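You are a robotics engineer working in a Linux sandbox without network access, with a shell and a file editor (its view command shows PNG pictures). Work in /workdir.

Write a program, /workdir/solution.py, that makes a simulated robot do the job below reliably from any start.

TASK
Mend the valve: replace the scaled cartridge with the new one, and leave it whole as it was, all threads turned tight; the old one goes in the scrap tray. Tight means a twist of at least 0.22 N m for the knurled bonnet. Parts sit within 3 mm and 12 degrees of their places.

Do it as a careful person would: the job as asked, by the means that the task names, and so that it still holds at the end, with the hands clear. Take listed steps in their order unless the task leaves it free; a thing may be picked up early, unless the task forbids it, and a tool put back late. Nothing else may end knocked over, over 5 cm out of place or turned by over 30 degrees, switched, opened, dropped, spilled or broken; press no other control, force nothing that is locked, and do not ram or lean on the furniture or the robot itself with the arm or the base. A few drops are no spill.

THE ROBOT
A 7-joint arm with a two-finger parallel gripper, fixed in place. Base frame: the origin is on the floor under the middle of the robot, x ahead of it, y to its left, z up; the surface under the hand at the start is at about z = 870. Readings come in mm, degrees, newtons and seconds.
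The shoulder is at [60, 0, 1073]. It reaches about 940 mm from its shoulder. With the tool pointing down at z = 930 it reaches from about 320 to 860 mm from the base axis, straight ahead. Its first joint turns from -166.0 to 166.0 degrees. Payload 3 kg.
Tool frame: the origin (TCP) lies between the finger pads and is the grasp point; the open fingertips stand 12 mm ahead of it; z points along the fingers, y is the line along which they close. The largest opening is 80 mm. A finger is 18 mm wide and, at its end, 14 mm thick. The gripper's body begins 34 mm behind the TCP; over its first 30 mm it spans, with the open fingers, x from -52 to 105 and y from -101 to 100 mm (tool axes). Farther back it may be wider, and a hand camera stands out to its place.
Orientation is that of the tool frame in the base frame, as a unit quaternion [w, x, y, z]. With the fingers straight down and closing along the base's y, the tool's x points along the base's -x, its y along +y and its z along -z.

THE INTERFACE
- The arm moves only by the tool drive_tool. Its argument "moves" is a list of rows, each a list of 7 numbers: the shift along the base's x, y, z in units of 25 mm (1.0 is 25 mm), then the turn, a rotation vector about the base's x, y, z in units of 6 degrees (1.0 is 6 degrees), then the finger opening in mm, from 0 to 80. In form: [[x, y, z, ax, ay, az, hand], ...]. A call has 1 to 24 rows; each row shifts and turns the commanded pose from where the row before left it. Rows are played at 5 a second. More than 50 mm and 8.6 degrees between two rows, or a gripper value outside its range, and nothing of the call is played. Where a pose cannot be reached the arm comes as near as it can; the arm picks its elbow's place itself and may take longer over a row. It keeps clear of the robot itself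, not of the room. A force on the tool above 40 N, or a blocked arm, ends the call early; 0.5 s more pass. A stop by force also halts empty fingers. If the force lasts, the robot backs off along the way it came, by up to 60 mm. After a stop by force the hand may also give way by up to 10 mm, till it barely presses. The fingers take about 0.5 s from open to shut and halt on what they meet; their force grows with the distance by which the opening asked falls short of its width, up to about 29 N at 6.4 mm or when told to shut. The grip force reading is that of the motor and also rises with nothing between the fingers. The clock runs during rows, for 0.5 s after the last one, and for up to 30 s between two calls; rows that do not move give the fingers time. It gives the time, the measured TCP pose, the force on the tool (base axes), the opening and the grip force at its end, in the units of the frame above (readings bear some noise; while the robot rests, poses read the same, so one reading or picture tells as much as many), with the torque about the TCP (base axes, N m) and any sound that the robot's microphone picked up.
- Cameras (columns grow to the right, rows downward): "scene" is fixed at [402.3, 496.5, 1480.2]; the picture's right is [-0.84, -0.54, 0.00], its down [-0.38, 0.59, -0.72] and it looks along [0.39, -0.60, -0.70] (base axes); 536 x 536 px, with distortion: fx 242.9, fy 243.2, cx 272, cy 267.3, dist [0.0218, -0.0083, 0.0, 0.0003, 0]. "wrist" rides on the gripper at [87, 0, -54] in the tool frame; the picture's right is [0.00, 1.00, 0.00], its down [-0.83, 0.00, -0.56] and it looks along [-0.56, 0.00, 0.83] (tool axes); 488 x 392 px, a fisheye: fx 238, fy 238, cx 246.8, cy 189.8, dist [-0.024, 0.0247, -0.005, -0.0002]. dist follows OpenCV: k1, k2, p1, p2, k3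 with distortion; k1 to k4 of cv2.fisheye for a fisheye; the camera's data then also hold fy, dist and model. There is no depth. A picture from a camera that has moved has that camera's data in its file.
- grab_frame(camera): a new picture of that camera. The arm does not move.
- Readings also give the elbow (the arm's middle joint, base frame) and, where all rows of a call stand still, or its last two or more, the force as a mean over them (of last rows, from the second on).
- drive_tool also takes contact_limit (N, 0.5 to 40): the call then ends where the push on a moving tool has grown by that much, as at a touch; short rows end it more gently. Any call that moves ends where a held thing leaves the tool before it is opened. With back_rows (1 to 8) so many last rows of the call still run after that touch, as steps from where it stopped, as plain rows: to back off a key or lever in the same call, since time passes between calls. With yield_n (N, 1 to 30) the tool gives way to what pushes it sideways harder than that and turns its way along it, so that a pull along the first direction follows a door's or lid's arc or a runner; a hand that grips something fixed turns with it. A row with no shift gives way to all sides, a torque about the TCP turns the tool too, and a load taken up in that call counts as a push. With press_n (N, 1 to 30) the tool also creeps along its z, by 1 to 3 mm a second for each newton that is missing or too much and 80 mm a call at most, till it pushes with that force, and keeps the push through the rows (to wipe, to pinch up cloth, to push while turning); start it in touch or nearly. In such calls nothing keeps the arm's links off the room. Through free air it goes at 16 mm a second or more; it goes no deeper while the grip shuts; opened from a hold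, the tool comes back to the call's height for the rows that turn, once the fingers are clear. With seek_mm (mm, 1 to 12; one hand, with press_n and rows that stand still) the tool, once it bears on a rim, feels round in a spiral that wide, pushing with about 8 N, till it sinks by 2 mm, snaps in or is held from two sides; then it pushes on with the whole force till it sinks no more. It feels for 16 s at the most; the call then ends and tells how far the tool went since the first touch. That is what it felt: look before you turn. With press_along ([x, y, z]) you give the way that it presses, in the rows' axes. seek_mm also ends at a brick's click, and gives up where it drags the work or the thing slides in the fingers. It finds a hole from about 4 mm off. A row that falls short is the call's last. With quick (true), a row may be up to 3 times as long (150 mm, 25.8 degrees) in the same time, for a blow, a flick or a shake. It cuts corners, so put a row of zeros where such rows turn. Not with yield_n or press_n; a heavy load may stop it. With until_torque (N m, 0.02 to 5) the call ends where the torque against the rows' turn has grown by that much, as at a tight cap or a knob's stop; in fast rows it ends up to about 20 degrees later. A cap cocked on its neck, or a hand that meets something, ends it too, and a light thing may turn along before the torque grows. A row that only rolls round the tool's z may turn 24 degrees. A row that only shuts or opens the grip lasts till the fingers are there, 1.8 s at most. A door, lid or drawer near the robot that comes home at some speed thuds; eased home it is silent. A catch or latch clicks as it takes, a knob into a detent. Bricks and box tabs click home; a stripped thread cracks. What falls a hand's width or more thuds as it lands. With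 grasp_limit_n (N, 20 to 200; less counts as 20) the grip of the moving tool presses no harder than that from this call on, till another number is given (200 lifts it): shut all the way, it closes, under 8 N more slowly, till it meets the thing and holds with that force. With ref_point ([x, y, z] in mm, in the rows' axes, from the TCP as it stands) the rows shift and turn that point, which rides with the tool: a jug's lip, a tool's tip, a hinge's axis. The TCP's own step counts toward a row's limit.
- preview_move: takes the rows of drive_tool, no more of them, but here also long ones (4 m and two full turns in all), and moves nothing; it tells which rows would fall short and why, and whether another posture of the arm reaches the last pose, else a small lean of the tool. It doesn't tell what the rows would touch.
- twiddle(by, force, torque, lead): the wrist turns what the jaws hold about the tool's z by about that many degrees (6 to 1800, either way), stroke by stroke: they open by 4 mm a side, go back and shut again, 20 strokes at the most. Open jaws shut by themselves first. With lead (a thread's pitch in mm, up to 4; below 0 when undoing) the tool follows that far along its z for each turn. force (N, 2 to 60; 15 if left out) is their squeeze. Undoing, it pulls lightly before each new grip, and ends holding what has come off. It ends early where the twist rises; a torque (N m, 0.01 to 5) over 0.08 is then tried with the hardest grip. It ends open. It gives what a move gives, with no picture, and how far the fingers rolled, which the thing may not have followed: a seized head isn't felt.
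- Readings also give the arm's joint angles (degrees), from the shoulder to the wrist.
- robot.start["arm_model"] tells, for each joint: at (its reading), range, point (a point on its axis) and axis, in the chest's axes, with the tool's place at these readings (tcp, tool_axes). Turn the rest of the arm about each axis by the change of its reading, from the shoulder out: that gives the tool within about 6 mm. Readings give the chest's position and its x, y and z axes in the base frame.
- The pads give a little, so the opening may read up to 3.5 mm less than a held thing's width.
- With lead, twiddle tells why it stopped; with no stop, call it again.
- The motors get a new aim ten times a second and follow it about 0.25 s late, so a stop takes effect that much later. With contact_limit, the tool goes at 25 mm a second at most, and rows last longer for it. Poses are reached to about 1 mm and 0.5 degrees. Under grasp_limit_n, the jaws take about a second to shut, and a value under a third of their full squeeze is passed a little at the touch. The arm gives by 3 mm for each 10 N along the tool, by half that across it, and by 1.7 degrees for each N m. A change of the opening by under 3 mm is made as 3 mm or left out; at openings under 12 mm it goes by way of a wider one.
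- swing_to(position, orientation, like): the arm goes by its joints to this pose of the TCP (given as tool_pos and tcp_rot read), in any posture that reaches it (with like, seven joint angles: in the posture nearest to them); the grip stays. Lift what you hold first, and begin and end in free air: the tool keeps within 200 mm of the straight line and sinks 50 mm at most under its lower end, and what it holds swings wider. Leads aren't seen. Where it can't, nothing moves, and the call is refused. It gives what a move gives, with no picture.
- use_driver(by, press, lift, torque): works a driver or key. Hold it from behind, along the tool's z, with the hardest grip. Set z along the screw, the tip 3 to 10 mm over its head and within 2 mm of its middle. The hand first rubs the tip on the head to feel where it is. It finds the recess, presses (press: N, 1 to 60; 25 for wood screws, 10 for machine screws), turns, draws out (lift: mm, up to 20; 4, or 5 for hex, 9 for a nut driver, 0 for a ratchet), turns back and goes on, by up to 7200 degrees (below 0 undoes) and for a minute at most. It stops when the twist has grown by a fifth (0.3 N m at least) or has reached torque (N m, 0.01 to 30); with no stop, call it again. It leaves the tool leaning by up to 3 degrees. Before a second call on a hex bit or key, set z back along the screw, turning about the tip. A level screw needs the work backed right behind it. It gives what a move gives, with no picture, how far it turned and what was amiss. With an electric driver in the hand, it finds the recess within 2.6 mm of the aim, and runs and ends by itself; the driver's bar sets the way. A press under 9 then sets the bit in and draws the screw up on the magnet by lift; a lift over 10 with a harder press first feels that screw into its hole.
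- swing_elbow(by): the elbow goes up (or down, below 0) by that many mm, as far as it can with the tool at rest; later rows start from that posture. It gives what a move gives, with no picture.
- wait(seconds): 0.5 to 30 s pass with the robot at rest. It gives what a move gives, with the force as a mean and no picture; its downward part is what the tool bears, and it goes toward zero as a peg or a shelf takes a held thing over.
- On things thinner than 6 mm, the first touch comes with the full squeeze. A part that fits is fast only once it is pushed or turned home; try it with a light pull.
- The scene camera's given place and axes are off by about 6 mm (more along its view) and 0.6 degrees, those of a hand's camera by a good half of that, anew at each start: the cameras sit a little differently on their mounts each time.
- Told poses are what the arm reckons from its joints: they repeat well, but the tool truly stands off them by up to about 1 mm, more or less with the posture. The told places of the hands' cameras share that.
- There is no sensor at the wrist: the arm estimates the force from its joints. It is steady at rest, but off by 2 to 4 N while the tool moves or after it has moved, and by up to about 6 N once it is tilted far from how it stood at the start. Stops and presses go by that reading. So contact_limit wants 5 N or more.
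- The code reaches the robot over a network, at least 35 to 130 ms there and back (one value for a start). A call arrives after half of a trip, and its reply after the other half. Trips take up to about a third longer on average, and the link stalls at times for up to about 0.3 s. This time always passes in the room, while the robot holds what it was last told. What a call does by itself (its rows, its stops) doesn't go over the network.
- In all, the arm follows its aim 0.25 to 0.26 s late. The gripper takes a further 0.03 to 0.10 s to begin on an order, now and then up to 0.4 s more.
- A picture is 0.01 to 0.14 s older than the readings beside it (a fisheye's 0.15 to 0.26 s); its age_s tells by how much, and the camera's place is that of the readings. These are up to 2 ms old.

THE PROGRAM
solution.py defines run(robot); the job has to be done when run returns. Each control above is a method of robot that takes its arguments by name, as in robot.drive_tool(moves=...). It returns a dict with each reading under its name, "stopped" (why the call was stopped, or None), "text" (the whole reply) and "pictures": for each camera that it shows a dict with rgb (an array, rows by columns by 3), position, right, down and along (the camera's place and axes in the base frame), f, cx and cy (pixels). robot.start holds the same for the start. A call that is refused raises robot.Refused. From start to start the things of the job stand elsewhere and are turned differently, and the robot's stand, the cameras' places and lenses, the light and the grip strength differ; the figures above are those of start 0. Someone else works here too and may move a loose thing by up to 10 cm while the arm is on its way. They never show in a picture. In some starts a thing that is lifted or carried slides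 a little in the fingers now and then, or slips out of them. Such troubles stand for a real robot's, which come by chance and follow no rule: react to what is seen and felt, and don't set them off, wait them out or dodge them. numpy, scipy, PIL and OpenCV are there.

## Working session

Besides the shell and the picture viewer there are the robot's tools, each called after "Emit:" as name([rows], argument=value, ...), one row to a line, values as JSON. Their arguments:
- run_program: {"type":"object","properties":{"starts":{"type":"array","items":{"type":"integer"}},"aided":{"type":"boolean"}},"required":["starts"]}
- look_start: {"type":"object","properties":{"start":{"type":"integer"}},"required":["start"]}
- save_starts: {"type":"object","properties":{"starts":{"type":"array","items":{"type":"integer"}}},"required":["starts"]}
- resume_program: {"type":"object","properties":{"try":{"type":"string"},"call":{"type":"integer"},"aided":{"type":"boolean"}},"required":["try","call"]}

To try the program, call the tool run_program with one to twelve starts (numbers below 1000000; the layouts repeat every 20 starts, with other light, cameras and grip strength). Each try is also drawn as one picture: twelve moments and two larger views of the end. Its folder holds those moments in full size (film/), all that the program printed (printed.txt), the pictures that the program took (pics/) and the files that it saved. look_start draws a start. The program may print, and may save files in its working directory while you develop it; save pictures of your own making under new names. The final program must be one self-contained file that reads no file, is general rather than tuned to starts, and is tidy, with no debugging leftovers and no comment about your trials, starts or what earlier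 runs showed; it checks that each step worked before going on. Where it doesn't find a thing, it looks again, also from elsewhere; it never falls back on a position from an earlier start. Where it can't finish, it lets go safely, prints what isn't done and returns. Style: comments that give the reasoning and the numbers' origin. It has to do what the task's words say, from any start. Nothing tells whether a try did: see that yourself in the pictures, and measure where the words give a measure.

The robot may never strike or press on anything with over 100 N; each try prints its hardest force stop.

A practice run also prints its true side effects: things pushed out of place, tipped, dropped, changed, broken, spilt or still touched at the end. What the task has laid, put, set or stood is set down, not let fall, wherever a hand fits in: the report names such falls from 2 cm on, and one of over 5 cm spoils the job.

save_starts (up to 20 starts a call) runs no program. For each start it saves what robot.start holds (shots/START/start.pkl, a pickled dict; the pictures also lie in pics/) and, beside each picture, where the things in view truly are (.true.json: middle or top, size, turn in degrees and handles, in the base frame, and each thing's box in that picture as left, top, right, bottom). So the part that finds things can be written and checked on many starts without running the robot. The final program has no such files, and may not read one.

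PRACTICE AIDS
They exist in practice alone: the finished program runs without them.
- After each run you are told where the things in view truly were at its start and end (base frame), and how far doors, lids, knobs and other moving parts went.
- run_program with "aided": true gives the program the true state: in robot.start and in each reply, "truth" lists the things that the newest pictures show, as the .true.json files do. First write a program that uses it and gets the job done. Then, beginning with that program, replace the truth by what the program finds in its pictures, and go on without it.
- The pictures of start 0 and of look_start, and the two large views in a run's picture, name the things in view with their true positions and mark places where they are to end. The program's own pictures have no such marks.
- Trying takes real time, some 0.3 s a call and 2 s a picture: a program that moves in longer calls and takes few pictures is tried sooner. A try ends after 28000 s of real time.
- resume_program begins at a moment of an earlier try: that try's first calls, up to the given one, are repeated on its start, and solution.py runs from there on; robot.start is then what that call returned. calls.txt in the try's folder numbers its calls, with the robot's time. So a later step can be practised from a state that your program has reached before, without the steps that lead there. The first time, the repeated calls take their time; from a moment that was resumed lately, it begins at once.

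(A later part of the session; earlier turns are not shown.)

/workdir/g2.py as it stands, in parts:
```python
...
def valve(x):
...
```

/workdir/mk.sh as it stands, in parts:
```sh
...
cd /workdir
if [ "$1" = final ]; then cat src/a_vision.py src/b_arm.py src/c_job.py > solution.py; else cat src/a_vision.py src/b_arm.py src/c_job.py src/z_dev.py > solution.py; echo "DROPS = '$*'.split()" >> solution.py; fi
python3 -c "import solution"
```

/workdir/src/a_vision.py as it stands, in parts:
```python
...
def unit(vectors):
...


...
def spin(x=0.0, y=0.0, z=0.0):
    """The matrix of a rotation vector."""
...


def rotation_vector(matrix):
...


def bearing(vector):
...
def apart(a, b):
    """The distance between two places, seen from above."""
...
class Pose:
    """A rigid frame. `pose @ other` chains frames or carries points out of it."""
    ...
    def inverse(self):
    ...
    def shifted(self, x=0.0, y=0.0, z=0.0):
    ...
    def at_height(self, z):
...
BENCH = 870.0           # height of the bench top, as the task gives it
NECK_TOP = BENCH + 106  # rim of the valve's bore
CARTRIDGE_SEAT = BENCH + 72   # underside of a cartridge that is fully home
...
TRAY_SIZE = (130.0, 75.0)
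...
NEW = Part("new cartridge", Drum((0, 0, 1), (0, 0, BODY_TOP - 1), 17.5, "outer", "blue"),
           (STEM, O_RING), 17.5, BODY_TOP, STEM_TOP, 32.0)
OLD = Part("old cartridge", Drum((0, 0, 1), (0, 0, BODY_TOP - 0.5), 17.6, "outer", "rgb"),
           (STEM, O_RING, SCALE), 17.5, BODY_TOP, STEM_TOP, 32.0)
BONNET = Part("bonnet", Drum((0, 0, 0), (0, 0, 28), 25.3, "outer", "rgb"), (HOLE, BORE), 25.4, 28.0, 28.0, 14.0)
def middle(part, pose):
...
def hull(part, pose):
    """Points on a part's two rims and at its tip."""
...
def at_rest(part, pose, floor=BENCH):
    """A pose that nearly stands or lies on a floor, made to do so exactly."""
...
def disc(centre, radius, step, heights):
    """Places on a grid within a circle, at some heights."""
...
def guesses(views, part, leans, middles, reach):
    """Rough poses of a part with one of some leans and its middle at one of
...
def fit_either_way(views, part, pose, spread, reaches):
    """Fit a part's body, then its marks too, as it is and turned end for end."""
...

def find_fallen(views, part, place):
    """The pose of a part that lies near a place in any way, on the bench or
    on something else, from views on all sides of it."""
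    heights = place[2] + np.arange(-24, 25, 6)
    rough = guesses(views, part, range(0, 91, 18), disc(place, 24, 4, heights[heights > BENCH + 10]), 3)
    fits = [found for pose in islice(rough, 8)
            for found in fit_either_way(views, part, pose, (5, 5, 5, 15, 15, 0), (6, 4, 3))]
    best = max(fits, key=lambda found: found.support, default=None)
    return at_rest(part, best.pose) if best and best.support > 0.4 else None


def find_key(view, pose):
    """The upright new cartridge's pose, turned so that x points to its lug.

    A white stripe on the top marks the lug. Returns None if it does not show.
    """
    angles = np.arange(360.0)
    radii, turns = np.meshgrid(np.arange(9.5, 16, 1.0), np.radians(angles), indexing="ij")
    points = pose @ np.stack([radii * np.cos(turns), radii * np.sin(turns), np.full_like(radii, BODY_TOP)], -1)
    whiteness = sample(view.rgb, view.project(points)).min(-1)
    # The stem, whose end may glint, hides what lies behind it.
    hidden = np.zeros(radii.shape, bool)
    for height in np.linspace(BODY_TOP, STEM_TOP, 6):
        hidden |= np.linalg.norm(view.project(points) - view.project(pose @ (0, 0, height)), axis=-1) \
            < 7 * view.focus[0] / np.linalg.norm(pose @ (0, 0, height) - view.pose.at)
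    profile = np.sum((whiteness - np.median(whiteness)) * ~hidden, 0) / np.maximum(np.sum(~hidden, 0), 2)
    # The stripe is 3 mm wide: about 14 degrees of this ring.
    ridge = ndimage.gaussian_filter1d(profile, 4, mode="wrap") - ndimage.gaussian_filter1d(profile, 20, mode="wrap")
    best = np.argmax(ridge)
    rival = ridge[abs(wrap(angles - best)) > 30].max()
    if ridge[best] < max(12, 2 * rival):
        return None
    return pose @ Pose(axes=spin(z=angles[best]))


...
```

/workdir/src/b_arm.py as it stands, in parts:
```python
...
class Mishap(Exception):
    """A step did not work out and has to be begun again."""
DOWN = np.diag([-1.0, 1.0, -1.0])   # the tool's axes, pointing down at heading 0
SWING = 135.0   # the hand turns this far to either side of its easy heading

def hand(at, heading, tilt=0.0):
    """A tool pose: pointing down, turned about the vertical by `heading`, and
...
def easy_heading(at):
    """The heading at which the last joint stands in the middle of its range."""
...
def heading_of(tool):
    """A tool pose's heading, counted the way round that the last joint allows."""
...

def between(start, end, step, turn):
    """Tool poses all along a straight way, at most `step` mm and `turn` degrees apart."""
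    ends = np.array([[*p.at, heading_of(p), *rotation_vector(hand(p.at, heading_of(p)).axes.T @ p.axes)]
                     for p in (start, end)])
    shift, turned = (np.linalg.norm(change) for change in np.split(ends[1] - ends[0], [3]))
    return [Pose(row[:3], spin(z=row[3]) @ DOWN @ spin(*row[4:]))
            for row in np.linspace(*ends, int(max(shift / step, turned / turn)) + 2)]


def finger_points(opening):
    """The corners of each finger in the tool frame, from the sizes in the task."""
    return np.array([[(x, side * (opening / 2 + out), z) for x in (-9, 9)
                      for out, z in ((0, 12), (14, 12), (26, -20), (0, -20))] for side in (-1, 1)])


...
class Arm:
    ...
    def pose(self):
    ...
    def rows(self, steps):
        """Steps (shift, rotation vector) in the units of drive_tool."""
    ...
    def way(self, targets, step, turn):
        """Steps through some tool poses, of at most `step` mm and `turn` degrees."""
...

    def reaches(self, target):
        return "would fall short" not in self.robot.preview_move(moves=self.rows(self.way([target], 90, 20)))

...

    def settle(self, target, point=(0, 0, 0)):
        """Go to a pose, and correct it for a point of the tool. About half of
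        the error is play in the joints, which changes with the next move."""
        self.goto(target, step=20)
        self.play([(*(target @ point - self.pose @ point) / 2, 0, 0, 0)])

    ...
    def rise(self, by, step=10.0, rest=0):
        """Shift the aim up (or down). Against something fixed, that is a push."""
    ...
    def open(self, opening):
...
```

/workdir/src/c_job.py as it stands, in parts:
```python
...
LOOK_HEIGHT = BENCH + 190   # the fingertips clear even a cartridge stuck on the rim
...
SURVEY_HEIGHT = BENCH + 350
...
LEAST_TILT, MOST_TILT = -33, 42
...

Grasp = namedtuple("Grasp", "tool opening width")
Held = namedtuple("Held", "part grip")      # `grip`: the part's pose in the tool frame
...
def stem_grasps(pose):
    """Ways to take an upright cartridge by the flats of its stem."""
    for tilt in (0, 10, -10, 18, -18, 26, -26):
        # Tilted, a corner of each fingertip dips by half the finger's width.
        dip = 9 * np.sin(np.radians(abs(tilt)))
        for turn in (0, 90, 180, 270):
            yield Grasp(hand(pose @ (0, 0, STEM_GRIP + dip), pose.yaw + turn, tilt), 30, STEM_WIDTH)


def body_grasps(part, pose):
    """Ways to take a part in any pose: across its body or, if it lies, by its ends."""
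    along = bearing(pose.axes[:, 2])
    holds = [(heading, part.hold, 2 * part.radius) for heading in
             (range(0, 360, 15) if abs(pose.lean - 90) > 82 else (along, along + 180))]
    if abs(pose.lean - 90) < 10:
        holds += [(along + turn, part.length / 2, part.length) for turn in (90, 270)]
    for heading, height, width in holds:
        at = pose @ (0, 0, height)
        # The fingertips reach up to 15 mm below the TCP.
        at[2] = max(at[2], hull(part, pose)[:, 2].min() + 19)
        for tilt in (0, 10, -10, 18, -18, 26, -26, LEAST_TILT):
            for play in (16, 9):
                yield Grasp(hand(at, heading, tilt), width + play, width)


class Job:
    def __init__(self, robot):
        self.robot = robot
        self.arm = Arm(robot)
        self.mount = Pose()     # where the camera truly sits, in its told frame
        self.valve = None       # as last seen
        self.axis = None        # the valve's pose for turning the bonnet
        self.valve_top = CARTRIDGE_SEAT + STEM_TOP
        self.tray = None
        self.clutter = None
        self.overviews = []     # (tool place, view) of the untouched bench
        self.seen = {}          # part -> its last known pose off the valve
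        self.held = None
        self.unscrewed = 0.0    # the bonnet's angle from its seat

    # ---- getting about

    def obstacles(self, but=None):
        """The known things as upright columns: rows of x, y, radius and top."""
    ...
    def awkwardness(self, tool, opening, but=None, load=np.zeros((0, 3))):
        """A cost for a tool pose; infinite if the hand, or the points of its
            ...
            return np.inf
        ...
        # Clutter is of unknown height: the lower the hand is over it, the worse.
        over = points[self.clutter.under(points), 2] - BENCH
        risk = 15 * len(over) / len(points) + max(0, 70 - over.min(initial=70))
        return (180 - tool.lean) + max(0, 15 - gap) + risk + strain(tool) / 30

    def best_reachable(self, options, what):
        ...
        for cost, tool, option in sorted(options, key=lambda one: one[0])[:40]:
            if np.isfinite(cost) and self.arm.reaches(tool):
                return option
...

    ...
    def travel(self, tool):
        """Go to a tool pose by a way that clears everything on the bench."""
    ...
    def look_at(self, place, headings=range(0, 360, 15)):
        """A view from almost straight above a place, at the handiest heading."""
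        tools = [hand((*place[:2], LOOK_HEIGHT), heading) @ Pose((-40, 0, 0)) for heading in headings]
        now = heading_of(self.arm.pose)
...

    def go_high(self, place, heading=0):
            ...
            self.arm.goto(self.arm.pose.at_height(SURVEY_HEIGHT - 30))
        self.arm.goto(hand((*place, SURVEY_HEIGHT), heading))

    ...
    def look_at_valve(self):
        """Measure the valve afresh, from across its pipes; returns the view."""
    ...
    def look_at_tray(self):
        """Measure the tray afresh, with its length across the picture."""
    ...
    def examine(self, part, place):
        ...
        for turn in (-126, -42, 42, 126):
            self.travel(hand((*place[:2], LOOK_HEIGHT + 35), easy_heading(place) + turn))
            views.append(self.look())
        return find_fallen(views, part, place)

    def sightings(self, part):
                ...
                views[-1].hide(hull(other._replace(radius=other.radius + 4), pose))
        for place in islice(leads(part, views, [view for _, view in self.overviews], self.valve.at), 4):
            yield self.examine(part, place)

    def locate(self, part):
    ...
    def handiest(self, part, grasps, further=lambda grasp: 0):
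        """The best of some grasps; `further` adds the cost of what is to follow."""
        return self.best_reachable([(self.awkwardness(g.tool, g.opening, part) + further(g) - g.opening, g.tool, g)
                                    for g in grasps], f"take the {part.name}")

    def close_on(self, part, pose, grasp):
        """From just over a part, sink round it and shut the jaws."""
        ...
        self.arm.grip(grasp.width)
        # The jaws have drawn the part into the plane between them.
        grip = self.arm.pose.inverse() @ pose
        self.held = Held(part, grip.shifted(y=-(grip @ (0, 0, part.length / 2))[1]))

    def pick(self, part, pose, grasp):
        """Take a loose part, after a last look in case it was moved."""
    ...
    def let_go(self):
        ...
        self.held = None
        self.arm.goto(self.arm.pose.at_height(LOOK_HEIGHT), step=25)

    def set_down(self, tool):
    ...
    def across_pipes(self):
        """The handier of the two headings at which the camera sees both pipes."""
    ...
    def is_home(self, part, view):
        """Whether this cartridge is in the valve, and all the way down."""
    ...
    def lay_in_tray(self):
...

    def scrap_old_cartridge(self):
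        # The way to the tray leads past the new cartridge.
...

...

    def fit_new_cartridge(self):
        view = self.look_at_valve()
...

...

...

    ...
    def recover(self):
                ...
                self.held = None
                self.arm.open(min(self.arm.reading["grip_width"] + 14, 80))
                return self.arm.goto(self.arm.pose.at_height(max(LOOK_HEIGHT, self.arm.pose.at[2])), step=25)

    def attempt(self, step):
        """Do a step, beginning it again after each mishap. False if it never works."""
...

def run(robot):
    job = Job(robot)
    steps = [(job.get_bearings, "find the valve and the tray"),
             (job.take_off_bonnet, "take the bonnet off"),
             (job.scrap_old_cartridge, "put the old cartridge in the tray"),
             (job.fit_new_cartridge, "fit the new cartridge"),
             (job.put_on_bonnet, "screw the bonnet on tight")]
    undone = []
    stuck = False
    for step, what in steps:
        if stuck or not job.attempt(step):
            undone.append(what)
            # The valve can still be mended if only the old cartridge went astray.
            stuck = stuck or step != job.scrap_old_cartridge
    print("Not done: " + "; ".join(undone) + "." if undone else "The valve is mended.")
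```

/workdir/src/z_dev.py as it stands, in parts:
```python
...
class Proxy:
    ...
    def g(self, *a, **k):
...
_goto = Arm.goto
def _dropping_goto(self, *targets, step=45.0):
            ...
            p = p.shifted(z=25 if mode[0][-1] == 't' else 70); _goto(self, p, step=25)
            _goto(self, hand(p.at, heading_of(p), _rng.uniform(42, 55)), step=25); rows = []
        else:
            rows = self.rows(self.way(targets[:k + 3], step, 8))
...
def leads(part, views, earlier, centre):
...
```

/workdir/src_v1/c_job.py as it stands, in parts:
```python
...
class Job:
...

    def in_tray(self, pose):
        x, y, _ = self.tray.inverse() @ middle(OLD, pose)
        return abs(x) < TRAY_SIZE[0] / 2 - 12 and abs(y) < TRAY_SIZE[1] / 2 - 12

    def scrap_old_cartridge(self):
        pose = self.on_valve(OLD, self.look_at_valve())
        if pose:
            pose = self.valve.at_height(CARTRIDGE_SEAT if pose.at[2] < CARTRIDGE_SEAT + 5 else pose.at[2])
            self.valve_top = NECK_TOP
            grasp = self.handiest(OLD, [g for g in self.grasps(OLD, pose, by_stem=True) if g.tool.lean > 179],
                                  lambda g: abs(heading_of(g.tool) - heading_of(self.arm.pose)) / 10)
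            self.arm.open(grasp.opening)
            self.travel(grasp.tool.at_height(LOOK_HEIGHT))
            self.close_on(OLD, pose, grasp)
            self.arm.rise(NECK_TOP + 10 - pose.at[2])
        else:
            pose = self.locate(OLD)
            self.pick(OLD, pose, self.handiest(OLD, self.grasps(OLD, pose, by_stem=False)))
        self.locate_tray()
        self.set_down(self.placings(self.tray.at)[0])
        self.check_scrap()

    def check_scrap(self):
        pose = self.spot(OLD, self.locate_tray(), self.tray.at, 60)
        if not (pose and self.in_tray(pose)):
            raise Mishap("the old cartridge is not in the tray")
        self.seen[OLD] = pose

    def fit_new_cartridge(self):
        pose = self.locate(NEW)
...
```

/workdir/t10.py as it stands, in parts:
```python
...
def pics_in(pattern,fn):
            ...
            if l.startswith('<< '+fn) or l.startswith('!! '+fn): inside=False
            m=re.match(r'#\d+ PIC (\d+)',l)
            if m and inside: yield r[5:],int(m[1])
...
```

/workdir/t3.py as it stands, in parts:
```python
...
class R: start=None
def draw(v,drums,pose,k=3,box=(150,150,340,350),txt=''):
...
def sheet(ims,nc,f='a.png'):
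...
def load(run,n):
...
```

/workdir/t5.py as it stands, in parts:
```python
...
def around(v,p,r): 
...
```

```bash
cd /workdir; cat > t19.py <<'EOF'
from t3 import *
j=Job(R()); j.valve=Pose((605,225,BENCH),spin(z=180)); j.valve_top=float(sys.argv[1]); j.tray=Pose((520,470,874),spin(z=95))
class C:
    def under(s,p): return np.zeros(len(p),bool)
j.clutter=C(); rng=np.random.default_rng(0)
cols=j.obstacles()
def grasps(part,pose,skews,cants,lifts,stem):
    along=bearing(pose.axes[:,2])
    holds=[(along+t+s,part.hold,2*part.radius/np.cos(np.radians(s))+18*abs(np.tan(np.radians(s)))) for t in (0,180) for s in skews]
    holds+=[(along+t,part.length/2,part.length) for t in (90,270)]
    if stem: holds+=[(along+t,53,10) for t in (0,180)]
    for h,z,w in holds:
        for lift in lifts:
            at=pose@(0,0,z); at[2]=BENCH+lift
            for tilt in (0,18,-18,30,-30,42):
                for c in cants:
                    yield hand(at,h,tilt)@Pose(axes=spin(x=c)),w+9
poses=[]
while len(poses)<120:
    p=j.valve.at+(*rng.uniform(-130,130,2),17.5); pose=Pose(p,spin(z=rng.uniform(0,360))@spin(y=90))@Pose((0,0,-21))
    H=np.vstack([hull(OLD,pose),pose@[(0,0,21),(0,0,50)]]); b=np.hypot(H[:,:1]-cols[:,0],H[:,1:2]-cols[:,1])-cols[:,2]
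    if b.min()>0 and b.min()<70: poses.append(pose)
for name,a in dict(base=((0,),(0,),(19,),0),lift=((0,),(0,),(19,24),0),stem=((0,),(0,),(19,24),1),cant=((0,),(0,13,-13),(19,24),0),skew=((0,15,-15,30,-30),(0,),(19,24),0),both=((0,15,-15,30,-30),(0,13,-13),(24,),0),all=((0,15,-15,30,-30),(0,13,-13),(24,),1)).items():
    ok=[any(np.isfinite(j.awkwardness(t,w)) for t,w in grasps(OLD,p,*a)) for p in poses]
    print(name,np.mean(ok).round(2))
print([ (j.valve.inverse()@middle(OLD,p))[:2].round().tolist()+[round(bearing(p.axes[:,2]))] for p,o in zip(poses,ok) if not o])
EOF
python3 t19.py 976; python3 t19.py 1003; python3 - <<'EOF'
import pickle
d=pickle.load(open('/workdir/runs/024_start9/05.pkl','rb'))
for k,v in d['truth'].items(): print(k,{a:b for a,b in v.items() if a in('size','yaw','centre')})
EOF
```

```text
base 0.86
lift 0.92
stem 0.92
cant 0.93
skew 0.97
both 0.98
all 0.98
[[25.0, 78.0, 33], [-28.0, 80.0, 42]]
base 0.86
lift 0.91
stem 0.92
cant 0.92
skew 0.95
both 0.96
all 0.97
[[25.0, 78.0, 33], [23.0, -83.0, -134], [5.0, -82.0, -143], [-28.0, 80.0, 42]]
new cartridge {'centre': [461.0, 286.0, 900.0], 'size': [35.0, 38.0, 61.0], 'yaw': 35.0}
knurled bonnet {'centre': [555.0, 175.0, 973.0], 'size': [51.0, 51.0, 28.0], 'yaw': -90.0}
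scaled cartridge {'centre': [554.0, 175.0, 972.0], 'size': [35.0, 38.0, 61.0], 'yaw': -90.0}
tray {'size': [124.0, 69.0], 'yaw': -82.0}
shower valve {'centre': [555.0, 175.0, 920.0], 'size': [92.0, 240.0, 100.0], 'yaw': -90.0}
stone sample {'centre': [471.0, -112.0, 878.0], 'size': [100.0, 100.0, 16.0], 'yaw': -90.0}
scrap tray {'centre': [471.0, 421.0, 881.0], 'size': [130.0, 75.0, 22.0], 'yaw': -82.0}
flood light head {'centre': [708.0, -145.0, 1023.0]}
canvas drop cloth {'centre': [667.0, 395.0, 891.0]}
shower valve leaflet {'centre': [881.0, 360.0, 1003.0], 'size': [420.0, 193.0, 265.0], 'yaw': -84.0}
island cabinet drawer {'centre': [581.0, 400.0, 740.0]}
flood light {'centre': [758.0, -186.0, 955.0], 'size': [200.0, 230.0, 170.0], 'yaw': -130.0}
```

```bash
cd /workdir; cat > t20.py <<'EOF'
from t5 import *
import re
ims=[]
for run,ns in (('024_start2',None),('024_start9',None),('024_start6',None)):
    L=open(f'runs/{run}/log.txt').read()
    i=L.index('LEADS old'); 
    m=[int(x) for x in re.findall(r'PIC (\d+)',L[i:])]
    ns=m[:4] if run!='024_start9' else m[:2]+[int(x) for x in re.findall(r'PIC (\d+)',L[:L.index('<< examine <[456.3')])][-2:]
    for n in ns:
        d,v=load(run,n); c=d['tool'].at.copy(); c[2]=890 if apart(c,d['valve'].at)>30 else 950
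        ims.append(draw(v,[],None,k=2,box=around(v,c,75),txt=f'{run[9:]} {n}'))
print(set(i.shape for i in ims)); sheet(ims,4)
EOF
python3 t20.py
```

```text
{(300, 300, 3)}
```

View /workdir/a.png

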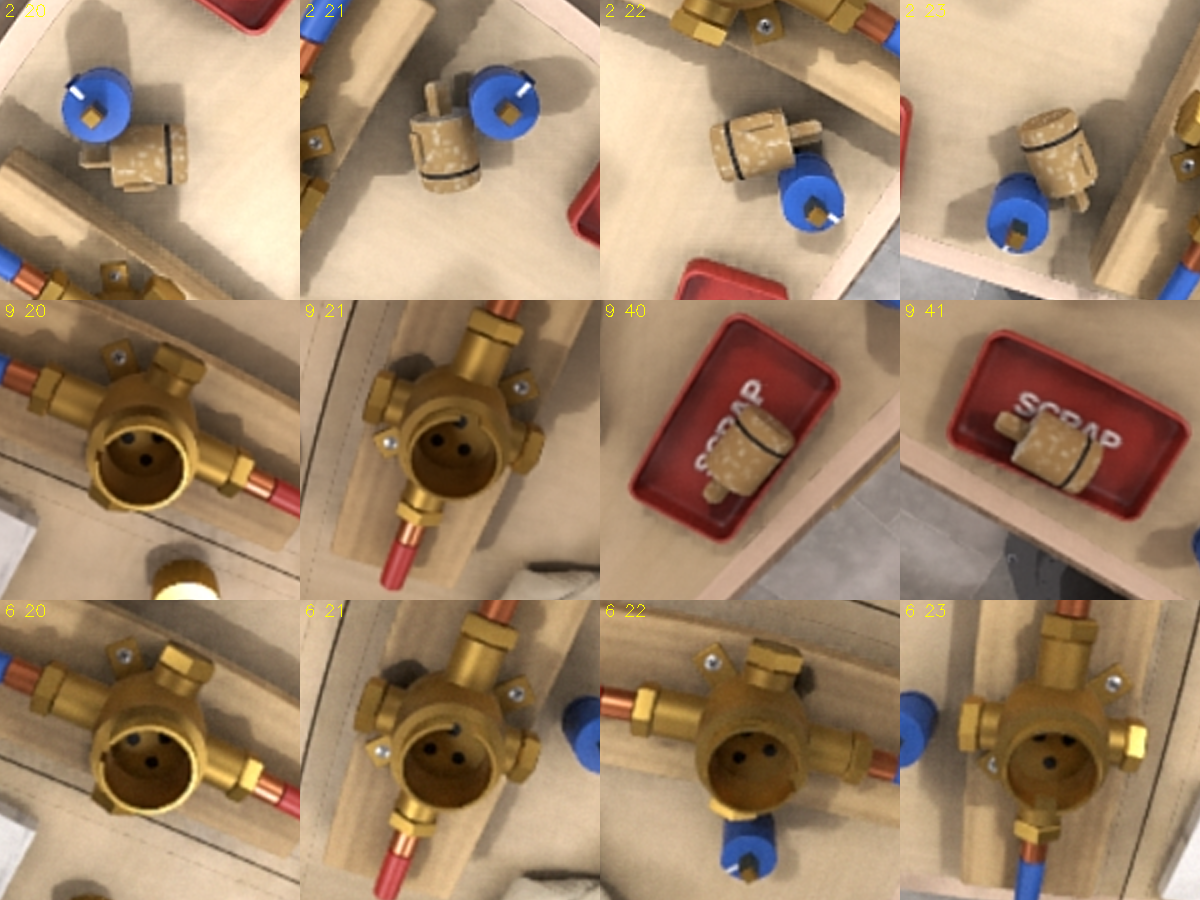

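```bash
cd /workdir; for r in 024_start6 023_start15 023_start18; do grep -B1 -E "PIC [2-7] " runs/$r/log.txt | grep -v PIC | grep "^#" | cut -c1-60; done; python3 - <<'EOF'
def sub(path, old, new):
    s=open(path).read(); assert s.count(old)==1, (path, old, s.count(old)); open(path,'w').write(s.replace(old,new))
def span(path, a, b, new):
    s=open(path).read(); i=s.index(a); j=s.index(b,i); open(path,'w').write(s[:i]+new+s[j:])
A,B,C='src/a_vision.py','src/b_arm.py','src/c_job.py'
span(A,'def find_fallen(','def find_key','''def find_fallen(views, part, place, floor):
    """The pose of a part that lies near a place in any way, with its middle
    above the height `floor`, from views on all sides of it."""
    heights = max(place[2], floor) + np.arange(-24, 25, 6)
    rough = guesses(views, part, range(0, 91, 18), disc(place, 24, 4, heights[heights > floor]), 3)
    fits = [found for pose in islice(rough, 8)
            for found in fit_either_way(views, part, pose, (5, 5, 5, 15, 15, 0), (6, 4, 3))
            if middle(part, found.pose)[2] > floor]
    best = max(fits, key=lambda found: found.support, default=None)
    return at_rest(part, best.pose) if best and best.support > 0.4 else None


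''')
sub(C,'''        return find_fallen(views, part, place)
''','''        # The valve's neck has much the outline of a part: only what is on it counts.
        return find_fallen(views, part, place, NECK_TOP if apart(place, self.valve.at) < 40 else BENCH + 8)
''')
span(B,'    def reaches(self','    def settle(','''    def reaches(self, *targets):
        return "would fall short" not in self.robot.preview_move(moves=self.rows(self.way(targets, 150, 20)))

    def goto(self, *targets, step=45.0):
        # The arm lags its aim, and the pictures lag the arm: end on a still row.
        self.play(self.way(targets, step, 8) + [np.zeros(6)])
        miss = targets[-1].inverse() @ self.pose
        if np.linalg.norm(miss.at) > 8 or np.linalg.norm(rotation_vector(miss.axes)) > 5:
            raise Mishap("the arm fell short of its aim")

''')
sub(C,"self.arm.reaches(tool):","self.arm.reaches(tool.at_height(LOOK_HEIGHT), tool):")
span(C,'def body_grasps(','class Job','''def body_grasps(part, pose):
    """Ways to take a part in any pose: across its body or, if it lies, by its ends."""
    along, width = bearing(pose.axes[:, 2]), 2 * part.radius
    if abs(pose.lean - 90) > 82:
        holds = [(heading, part.hold, width, 0) for heading in range(0, 360, 15)]
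    else:
        holds = [(along + turn, part.hold, width, 0) for turn in (0, 180)]
    if abs(pose.lean - 90) < 10:
        holds += [(along + turn, part.length / 2, part.length, 0) for turn in (90, 270)]
        # Jaws that come askew turn a lying cartridge into line as they shut.
        holds += [(along + turn + skew, part.hold - 8, width, skew)
                  for turn in (0, 180) for skew in (-30, -15, 15, 30) if part is not BONNET]
    for heading, height, width, skew in holds:
        span = (width + FINGER_WIDTH * np.sin(np.radians(abs(skew)))) / np.cos(np.radians(skew))
        # The fingertips reach up to 15 mm below the TCP.
        for lift in (19, 23):
            at = pose @ (0, 0, height)
            at[2] = max(at[2], hull(part, pose)[:, 2].min() + lift)
            for tilt in (0, 10, -10, 18, -18, 26, -26, LEAST_TILT, MOST_TILT):
                for play in (16, 9):
                    yield Grasp(hand(at, heading, tilt), span + play, width, abs(skew) + 2 * (lift - play))


''')
sub(C,'Grasp = namedtuple("Grasp", "tool opening width")','''# `doubt` ranks a grasp against others, in the unit of Job.awkwardness.
Grasp = namedtuple("Grasp", "tool opening width doubt", defaults=[0])''')
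sub(C,"further(g) - g.opening, g.tool","further(g) + g.doubt, g.tool")
sub(C,"dip = 9 * np.sin","dip = FINGER_WIDTH / 2 * np.sin")
sub(B,"SWING = 135.0 ","FINGER_WIDTH = 18.0\nSWING = 135.0 ")
sub(B,"for x in (-9, 9)\n","for x in (-FINGER_WIDTH / 2, FINGER_WIDTH / 2)\n")
sub(C,'''        # The jaws have drawn the part into the plane between them.
        grip = self.arm.pose.inverse() @ pose
        self.held = Held(part, grip.shifted(y=-(grip @ (0, 0, part.length / 2))[1]))
''','''        # The jaws have turned the part square to them, and drawn it to their middle.
        grip = self.arm.pose.inverse() @ pose
        axis = grip.axes[:, 2]
        square = unit(axis * ((0, 1, 0) if abs(axis[1]) > 0.8 else (1, 0, 1)))
        grip = Pose(axes=spin(*np.degrees(np.cross(axis, square)))) @ grip
        self.held = Held(part, grip.shifted(y=-(grip @ (0, 0, part.length / 2))[1]))
''')
sub(C,'''        over = points[self.clutter.under(points), 2] - BENCH
        risk = 15 * len(over) / len(points) + max(0, 70 - over.min(initial=70))
''','''        # Only the fingers may go as low as the stone samples' 16 mm.
        over = points[self.clutter.under(points)]
        if np.any((over[:, 2] < BENCH + 20) & (np.linalg.norm(over - tool.at, axis=1) > 70)):
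            return np.inf
        risk = 15 * len(over) / len(points) + BENCH + 70 - over[:, 2].min(initial=BENCH + 70)
''')
sub(C,'''        self.held = None
        self.arm.goto(self.arm.pose.at_height(LOOK_HEIGHT), step=25)

    def set_down''','''        self.retreat()

    def retreat(self):
        """Take the open hand up and set it straight."""
        self.held = None
        height = max(self.arm.pose.at[2], LOOK_HEIGHT)
        with suppress(Mishap):      # while it is tilted, the arm may not reach that high
            self.arm.goto(self.arm.pose.at_height(height), step=25)
        straight = hand(self.arm.pose.at, heading_of(self.arm.pose))
        self.arm.goto(straight, straight.at_height(height))

    def set_down''')
sub(C,'''                self.held = None
                self.arm.open(min(self.arm.reading["grip_width"] + 14, 80))
                return self.arm.goto(self.arm.pose.at_height(max(LOOK_HEIGHT, self.arm.pose.at[2])), step=25)
''','''                self.arm.open(min(self.arm.reading["grip_width"] + 14, 80))
                return self.retreat()
''')
sub(C,'''                self.arm.goto(self.arm.pose.at_height(LOOK_HEIGHT), step=25)
                return twist''','''                self.retreat()
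                return twist''')
span(C,'    def scrap_old_cartridge','    def fit_new_cartridge','''    def in_tray(self, pose):
        x, y, _ = self.tray.inverse() @ middle(OLD, pose)
        return abs(x) < TRAY_SIZE[0] / 2 - 12 and abs(y) < TRAY_SIZE[1] / 2 - 12

    def scrap_old_cartridge(self):
        if NEW in self.seen:    # the way to the tray leads past it
            self.locate(NEW)
        self.look_at_tray()
        if self.is_home(OLD, self.look_at_valve()):
            pose = self.valve.at_height(CARTRIDGE_SEAT)
            self.valve_top = NECK_TOP
            grasp = self.handiest(OLD, stem_grasps(pose), lambda g: abs(heading_of(g.tool) - self.across_pipes()) / 10)
            self.arm.open(grasp.opening)
            self.travel(grasp.tool.at_height(LOOK_HEIGHT))
            self.close_on(OLD, pose, grasp)
            self.arm.rise(NECK_TOP + 10 - CARTRIDGE_SEAT)
        else:
            # If it fell into the tray, it gets one try at being set down properly.
            fell = OLD not in self.seen
            pose = self.locate(OLD)
            if self.in_tray(pose) and not fell:
                return
            self.pick(OLD, pose, self.handiest(OLD, body_grasps(OLD, pose)))
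        self.lay_in_tray()
        self.look_at_tray()
        if not self.in_tray(self.locate(OLD)):
            raise Mishap("the old cartridge is not in the tray")

''')
s=open(C).read()
s=s[:s.index('def run(robot)')]+'''def run(robot):
    job = Job(robot)
    undone = {job.get_bearings: "find the valve and the tray",
              job.take_off_bonnet: "take the bonnet off",
              job.scrap_old_cartridge: "put the old cartridge in the tray",
              job.fit_new_cartridge: "fit the new cartridge",
              job.put_on_bonnet: "screw the bonnet on tight"}
    # An old cartridge that fell where the other parts keep the hand from it
    # does not hold up the repair: it gets another turn once they are gone.
    for step in [*undone, job.scrap_old_cartridge]:
        if step in undone and job.attempt(step):
            del undone[step]
        elif step != job.scrap_old_cartridge:
            break
    print("Not done: " + "; ".join(undone.values()) + "." if undone else "The valve is mended.")
'''
open(C,'w').write(s)
EOF
./mk.sh; cat > t21.py <<'EOF'
from t5 import *
import re
S.fit=S._fit
for run in sorted(glob.glob('runs/'+sys.argv[1])):
    L=open(run+'/log.txt').read(); seen=0
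    for m in re.finditer(r'>> examine (\w+)[^\[]*(\[[^]]*\])(.*?)<< examine',L,re.S):
        place=np.array(eval(m[2])); ns=[int(x) for x in re.findall(r'PIC (\d+)',m[3])]
        part=dict(old=OLD,new=NEW,bonnet=BONNET)[m[1]]
        dv=[load(run[5:],n) for n in ns]; valve=dv[0][0]['valve']
        if apart(place,valve.at)>40: continue
        views=[v for _,v in dv]; floor=NECK_TOP
        heights = max(place[2], floor) + np.arange(-24, 25, 6)
        rough = guesses(views, part, range(0, 91, 18), disc(place, 24, 4, heights[heights > floor]), 3)
        fits = [f for pose in islice(rough, 8) for f in fit_either_way(views, part, pose, (5, 5, 5, 15, 15, 0), (6, 4, 3)) if middle(part,f.pose)[2]>floor]
        print(run[5:],place,sorted([round(f.support,2) for f in fits])[::-1][:3])
EOF
python3 t21.py '024_*'
```

```text
#4 t5.2 5r  [663.1, 95.0, 1219.6] h0.0 l0.1 F [0.1, 0.0, -0.
#6 t7.9 9r  [662.1, 385.0, 1219.3] h0.3 l0.3 F [1.2, -0.6, -
#8 t10.1 5r  [663.1, 224.6, 1220.4] h-0.1 l0.3 F [0.6, 0.5, 
#11 t13.1 2r  [703.3, 224.6, 1060.5] h17.5 l0.2 F [-0.2, 1.1
#13 t16.2 12r  [703.2, 226.6, 1060.9] h97.9 l0.1 F [0.5, 0.4
#15 t19.3 12r  [703.5, 225.4, 1059.5] h177.9 l0.2 F [-0.4, 0
#4 t3.7 3r  [561.8, 141.1, 1219.5] h0.0 l0.0 F [1.7, 0.4, -0
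#6 t6.1 9r  [563.1, 460.3, 1220.1] h0.0 l0.1 F [0.0, 0.7, -0
#8 t7.9 6r  [563.1, 270.3, 1220.6] h0.0 l0.2 F [0.4, 1.1, -0
#11 t10.7 2r  [602.1, 271.2, 1060.9] h24.1 l0.4 F [0.3, -0.5
#13 t13.7 12r  [602.4, 269.9, 1059.8] h104.2 l0.3 F [1.4, 1.
#15 t16.6 12r  [602.4, 270.6, 1059.8] h184.2 l0.3 F [1.3, 1.
#3 t2.6 5r  [612.9, -10.1, 1219.6] h-0.0 l0.1 F [0.4, 0.1, 0
#5 t5.1 9r  [613.9, 311.8, 1219.6] h0.0 l0.0 F [1.9, -2.7, -
#7 t7.0 6r  [612.7, 120.0, 1220.6] h-0.0 l0.0 F [2.3, -0.7, 
#10 t9.8 2r  [653.3, 120.5, 1060.2] h10.7 l0.1 F [-0.2, -0.3
#12 t12.8 12r  [653.5, 120.6, 1060.2] h90.6 l0.3 F [0.0, -1.
#14 t15.8 12r  [653.5, 120.4, 1060.3] h170.4 l0.3 F [0.3, -0
024_start6 [706. 225. 974.] [np.float32(0.37), np.float32(0.36), np.float32(0.33)]
024_start6 [700. 226. 959.] [np.float32(0.36), np.float32(0.35), np.float32(0.33)]
024_start6 [706. 225. 974.] [np.float32(0.34), np.float32(0.34), np.float32(0.34)]
024_start6 [700. 226. 959.] [np.float32(0.37), np.float32(0.34), np.float32(0.34)]
024_start6 [700. 226. 959.] [np.float32(0.35), np.float32(0.34), np.float32(0.34)]
024_start9 [557. 176. 974.] [np.float32(0.34), np.float32(0.32), np.float32(0.31)]
024_start9 [548. 177. 957.] [np.float32(0.37), np.float32(0.35), np.float32(0.35)]
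024_start9 [558. 175. 974.] [np.float32(0.37), np.float32(0.37), np.float32(0.33)]
```

```bash
cd /workdir; python3 - <<'EOF'
def sub(path, old, new):
    s=open(path).read(); assert s.count(old)==1, (path, old, s.count(old)); open(path,'w').write(s.replace(old,new))
A,B,C,Z='src/a_vision.py','src/b_arm.py','src/c_job.py','src/z_dev.py'
sub(B,'''def between(''','''def within_reach(place, height):
    """The point at a height over a place, drawn towards the robot as far as the
    arm needs; it reaches 860 mm near the bench, and less the higher it is."""
    reach = 850 - 0.33 * (height - BENCH)
    return np.array([*np.multiply(place[:2], min(1, reach / apart(place, (0, 0)))), height])


def between(''')
sub(C,"self.arm.goto(hand((*place, SURVEY_HEIGHT), heading))","self.arm.goto(hand(within_reach(place, SURVEY_HEIGHT), heading))")
sub(C,"hand((*place[:2], LOOK_HEIGHT + 35), easy_heading(place) + turn)","hand(within_reach(place, LOOK_HEIGHT + 35), easy_heading(place) + turn)")
sub(C,"hand((*place[:2], LOOK_HEIGHT), heading) @ Pose((-40, 0, 0))","hand(within_reach(place, LOOK_HEIGHT), heading) @ Pose((-40, 0, 0))")
sub(C,'''        for place in islice(leads(part, views, [view for _, view in self.overviews], self.valve.at), 4):
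            yield''','''        places = islice(leads(part, views, [view for _, view in self.overviews], self.valve.at), 4)
        # The valve has changed in any case, so it comes last.
        for place in sorted(places, key=lambda place: apart(place, self.valve.at) < 40):
            yield''')
sub(Z,"_goto(self, hand(p.at, heading_of(p), _rng.uniform(42, 55)), step=25); rows = []","rows = []\n            with suppress(Mishap): _goto(self, hand(p.at, heading_of(p), _rng.uniform(42, 55)), step=25)")
EOF
./mk.sh ot nt && echo ok
```

```text
ok
```

Emit:
run_program(starts=[2,6,13], aided=true)

```text
start 2: the program ran to its end; ended at 1047 s after 652 calls; force stops 0; side effects: dust sheet was pushed out of place; picture: runs/025_start2/film.png
truly, at the start (base frame, mm): new cartridge middle [530.0, 326.0, 900.0], turned 5.0 degrees; knurled bonnet middle [605.0, 225.0, 973.0], turned -90.0 degrees; scaled cartridge middle [604.0, 225.0, 972.0], turned -90.0 degrees; tray top [508.0, 466.0, 874.0], turned -84.0 degrees
truly, at the end (base frame, mm): scaled cartridge middle [660.0, 103.0, 890.0], turned 103.0 degrees; tray top [502.0, 467.0, 874.0], turned -87.0 degrees; canvas drop cloth middle [646.0, 235.0, 924.0], its own corners [[619.0, 389.0, 872.0], [654.0, 297.0, 871.0], [637.0, 252.0, 938.0], [659.0, 285.0, 949.0]], 18% lying open; shower valve middle [606.0, 226.0, 920.0], turned -90.0 degrees; flood light head middle [758.0, -95.0, 1023.0], turned to 0.0 degrees (shut 0.0, open 60.0); stone sample middle [520.0, 69.0, 878.0], turned -96.0 degrees; stone sample middle [521.0, -62.0, 878.0], turned -90.0 degrees; flood light middle [808.0, -136.0, 955.0], turned -130.0 degrees; drawer cabinet drawer middle [631.0, -152.0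, 740.0], slid to 0.0 (shut 0.0, open 400.0); shower valve leaflet middle [938.0, 405.0, 1003.0], turned -93.0 degrees; scrap tray middle [502.0, 467.0, 881.0], turned -87.0 degrees
truly, parts that move: flood light head turns from 0 (shut) to 60 (open) degrees: 0 at the start, 0 to 0 on the way, 0 at the end; island cabinet drawer slides from 0 (shut) to 400 (open) mm: 0 at the start, 0 to 0 on the way, 0 at the end; drawer cabinet drawer slides from 0 (shut) to 400 (open) mm: 0 at the start, 0 to 0 on the way, 0 at the end; flood light switch turns from 0 (shut) to 50 (open) degrees: -0 at the start, -0 to -0 on the way, -0 at the end
Trouble: the part slipped out of the fingers.
DROP ot
Trouble: the part slipped out of the fingers.
Trouble: the old cartridge has moved.
Trouble: the old cartridge has moved.
Trouble: the tray does not show clearly.
DROP nt
Trouble: the part slipped out of the fingers.
Trouble: the new cartridge has moved.
The bonnet is tight, at 0.65 N m.
Trouble: stopped in row 2: the held thing left the tool; the commanded pose is now the measured one.
Trouble: the old cartridge has moved.
Trouble: the tray does not show clearly.
Trouble: the fingers met something at the old cartridge.
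Trouble: the old cartridge has moved.
Not done: put the old cartridge in the tray.

start 6: the program ran to its end; ended at 1584 s after 1018 calls; force stops 0; side effects: none; picture: runs/025_start6/film.png
truly, at the start (base frame, mm): new cartridge middle [687.0, 312.0, 900.0], turned 139.0 degrees; knurled bonnet middle [705.0, 225.0, 973.0], turned -90.0 degrees; scaled cartridge middle [704.0, 225.0, 972.0], turned -90.0 degrees; tray top [621.0, 493.0, 874.0], turned -106.0 degrees; scrap tray middle [621.0, 493.0, 881.0], turned -106.0 degrees; shower valve middle [705.0, 225.0, 920.0], turned -90.0 degrees
truly, at the end (base frame, mm): new cartridge middle [741.0, 46.0, 886.0], turned 90.0 degrees; knurled bonnet middle [597.0, 345.0, 884.0], turned 51.0 degrees; scaled cartridge middle [592.0, 468.0, 895.0], turned -88.0 degrees; tray top [620.0, 494.0, 874.0], turned -107.0 degrees; flood light head middle [858.0, -95.0, 1023.0], turned to 0.0 degrees (shut 0.0, open 60.0); stone sample middle [620.0, 69.0, 878.0], turned -96.0 degrees; stone sample middle [621.0, -62.0, 878.0], turned -90.0 degrees; shower valve middle [705.0, 225.0, 920.0], turned -90.0 degrees; flood light middle [908.0, -136.0, 955.0], turned -130.0 degrees; drawer cabinet drawer middle [731.0, -152.0, 740.0], slid to 0.0 (shut 0.0, open 400.0); hammer middle [820.0, -350.0, 886.0], turned -175.0 degrees; canvas drop cloth middle [817.0, 445.0, 891.0], its own corners [[795.0, 453.0, 872.0], [873.0, 321.0, 871.0], [811.0, 394.0, 928.0], [712.0, 581.0, 872.0]], 17% lying open
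truly, parts that move: flood light head turns from 0 (shut) to 60 (open) degrees: 0 at the start, 0 to 0 on the way, 0 at the end; island cabinet drawer slides from 0 (shut) to 400 (open) mm: 0 at the start, 0 to 0 on the way, 0 at the end; drawer cabinet drawer slides from 0 (shut) to 400 (open) mm: 0 at the start, 0 to 0 on the way, 0 at the end; flood light switch turns from 0 (shut) to 50 (open) degrees: -0 at the start, -0 to -0 on the way, -0 at the end
DROP ot
Trouble: the part slipped out of the fingers.
Trouble: the fingers met something at the old cartridge.
DROP nt
Trouble: the part slipped out of the fingers.
Trouble: the new cartridge could not be stood up.
Trouble: the new cartridge could not be stood up.
Trouble: the new cartridge could not be stood up.
Trouble: the new cartridge could not be stood up.
Not done: fit the new cartridge; screw the bonnet on tight.

start 13: the program ran to its end; ended at 821 s after 576 calls; force stops 0; side effects: wj scaled was dropped, not set down; wj cartridge was dropped, not set down; picture: runs/025_start13/film.png
truly, at the start (base frame, mm): new cartridge middle [519.0, 241.0, 900.0], turned -103.0 degrees; knurled bonnet middle [605.0, 125.0, 973.0], turned -90.0 degrees; scaled cartridge middle [604.0, 125.0, 972.0], turned -90.0 degrees; tray top [502.0, 380.0, 874.0], turned -89.0 degrees; stone sample middle [521.0, -162.0, 878.0], turned -90.0 degrees; stone sample middle [520.0, -30.0, 878.0], turned -96.0 degrees; flood light head middle [758.0, -194.0, 1023.0], turned to 0.0 degrees (shut 0.0, open 60.0); shower valve middle [605.0, 125.0, 920.0], turned -90.0 degrees
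truly, at the end (base frame, mm): new cartridge middle [603.0, 125.0, 972.0], turned -90.0 degrees; knurled bonnet middle [604.0, 125.0, 973.0], turned -42.0 degrees; scaled cartridge middle [501.0, 383.0, 904.0], turned 180.0 degrees; tray top [502.0, 380.0, 874.0], turned -89.0 degrees; scrap tray middle [502.0, 380.0, 881.0], turned -89.0 degrees; canvas drop cloth middle [717.0, 345.0, 890.0], its own corners [[694.0, 353.0, 872.0], [772.0, 221.0, 871.0], [710.0, 294.0, 928.0], [612.0, 481.0, 872.0]], 17% lying open; shower valve middle [604.0, 125.0, 920.0], turned -90.0 degrees; island cabinet drawer middle [631.0, 350.0, 740.0], slid to 0.0 (shut 0.0, open 400.0); shower valve leaflet middle [939.0, 321.0, 1003.0], turned -93.0 degrees
truly, parts that move: flood light head turns from 0 (shut) to 60 (open) degrees: 0 at the start, 0 to 0 on the way, 0 at the end; island cabinet drawer slides from 0 (shut) to 400 (open) mm: 0 at the start, 0 to 0 on the way, 0 at the end; drawer cabinet drawer slides from 0 (shut) to 400 (open) mm: 0 at the start, 0 to 0 on the way, 0 at the end
Trouble: the part slipped out of the fingers.
Trouble: there is no room for the hand to take the old cartridge.
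Trouble: there is no room for the hand to take the old cartridge.
Trouble: there is no room for the hand to take the old cartridge.
Trouble: there is no room for the hand to take the old cartridge.
Trouble: the part slipped out of the fingers.
DROP nt
Trouble: the part slipped out of the fingers.
Trouble: the part slipped out of the fingers.
The bonnet is tight, at 0.58 N m.
Trouble: the part slipped out of the fingers.
Trouble: the fingers met something at the old cartridge.
The valve is mended.
```

```bash
cd /workdir; for s in 13 2; do echo == $s; grep -B3 -E "left the tool|^DROP" runs/025_start$s/log.txt | grep -E "^#|^--|DROP|>>" | sed -E 's/K\[[^ ]* //; s/V\[[^ ]*//; s/ Mz [^ ]*//; s/, /,/g; s/: the held.*/ LEFT/' | cut -c1-170; done; grep -E "left the tool" runs/025_start13/calls.txt | head; sed -n '96,100p' runs/025_start13/calls.txt | cut -c1-300
```

```text
== 13
#98 t134.8 5r  [604.9,126.9,1041.4] h90.5 l0.2 F [0.2,1.0,-1.2] w 8.4 S[603,126,1017]-90/1 N[519,241,900]-103/0  
>> lay_in_tray
#100 t137.0 14r  [570.8,209.9,1008.4] h90.6 l0.1 F [0.3,1.2,0.8] w 0.0 S[557,201,900]-107/0 N[519,241,900]-103/0  stopped in row 6 LEFT
--
>> bring_over_valve 0
#179 t247.1 4r  [520.4,242.5,993.6] h-10.9 l0.3 F [0.3,-0.2,-0.9] w 0.0 S[557,201,900]-107/0 N[519,250,900]-101/0  stopped in row 4 LEFT
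--
#215 t297.5 2r  [528.9,237.6,995.6] h75.6 l0.2 F [-0.2,1.6,-0.9] w 8.4 S[557,201,900]-107/0 N[528,237,971]-104/0  
#216 t298.6 3r  [529.0,237.6,1020.7] h75.6 l0.2 F [0.8,1.6,-1.6] w 8.4 S[557,201,900]-107/0 N[528,237,996]-104/0  
#217 t300.8 8r  [529.1,237.5,1021.4] h75.3 l50.6 F [2.1,-0.4,-0.7] w 8.4 S[557,201,900]-107/0 N[523,219,1006]-105/51  
DROP n 0
--
>> bring_over_valve 179.60
#336 t478.5 2r  [704.9,7.0,921.6] h90.3 l0.3 F [0.5,1.5,-0.1] w 7.3 S[558,200,900]-106/0 N[604,125,972]-90/0  stopped in row 2 LEFT
--
>> lay_in_tray
#499 t684.7 3r  [559.5,201.2,935.8] h-59.8 l18.1 F [0.0,0.9,-1.7] w 11.2 S[559,200,901]-105/0 N[603,126,972]-90/0  stopped in row 3 LEFT
== 2
#95 t138.2 7r conta [607.2,225.4,997.6] h89.4 l0.2 F [0.6,-1.5,1.1] w 29.9 S[604,226,972]-90/0 N[530,326,900]5/0  
#96 t139.4 2r  [607.2,225.5,997.7] h89.4 l0.2 F [1.0,-2.4,2.9] w 8.2 S[604,226,973]-90/0 N[530,326,900]5/0  
#97 t141.2 5r  [606.7,225.6,1041.7] h89.4 l0.3 F [1.0,0.4,1.2] w 0.0 S[604,225,972]-89/0 N[530,326,900]5/0  stopped in row 5 LEFT
--
#116 t165.9 10r  [551.6,364.1,996.9] h89.8 l0.2 F [1.6,-1.6,0.6] w 8.2 S[549,364,972]-90/0 N[530,326,900]5/0  
#117 t167.1 3r  [551.7,363.9,1022.1] h89.8 l0.0 F [2.2,0.2,0.4] w 8.2 S[549,363,997]-90/0 N[530,326,900]5/0  
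#118 t169.1 7r  [551.6,364.2,1022.6] h89.5 l43.4 F [1.7,1.3,0.6] w 8.2 S[549,347,1005]-90/43 N[530,326,900]5/0  
DROP o 7
--
#249 t408.4 4r  [536.8,295.0,994.3] h153.1 l0.2 F [0.8,1.2,2.2] w 8.5 S[623,403,899]140/95 N[536,293,969]-28/0  
#250 t409.6 3r  [536.5,295.1,1018.9] h153.2 l0.2 F [1.1,-1.3,-0.1] w 8.5 S[623,403,899]140/95 N[536,293,993]-28/0  
#251 t411.8 8r  [536.2,295.1,1019.8] h153.2 l54.0 F [3.1,-0.3,-0.4] w 8.5 S[623,403,899]140/95 N[554,285,1006]-28/54  
DROP n 2
--
#538 t841.3 2r  [616.4,394.0,957.0] h65.7 l0.3 F [2.2,-0.2,2.3] w 50.7 S[623,404,899]140/94 N[604,226,972]-90/0  
#539 t842.1 1r  [616.3,394.1,956.8] h65.7 l0.3 F [2.1,-0.2,2.2] w 50.7 S[623,404,899]140/94 N[604,226,972]-90/0  
#540 t844.9 11r conta [616.4,393.7,916.2] h65.7 l0.3 F [0.7,-1.0,3.1] w 50.7 S[622,404,899]140/94 N[604,226,972]-90/0  
#541 t846.7 2r  [618.5,394.5,924.9] h65.7 l0.3 F [2.1,0.4,4.2] w 2.0 S[618,413,895]-48/88 N[604,226,972]-90/0  stopped in row 2 LEFT
96 132.1 s drive_tool
97 133.2 s drive_tool
98 134.8 s drive_tool
99 135.2 s preview_move
100 137.0 s drive_tool
```

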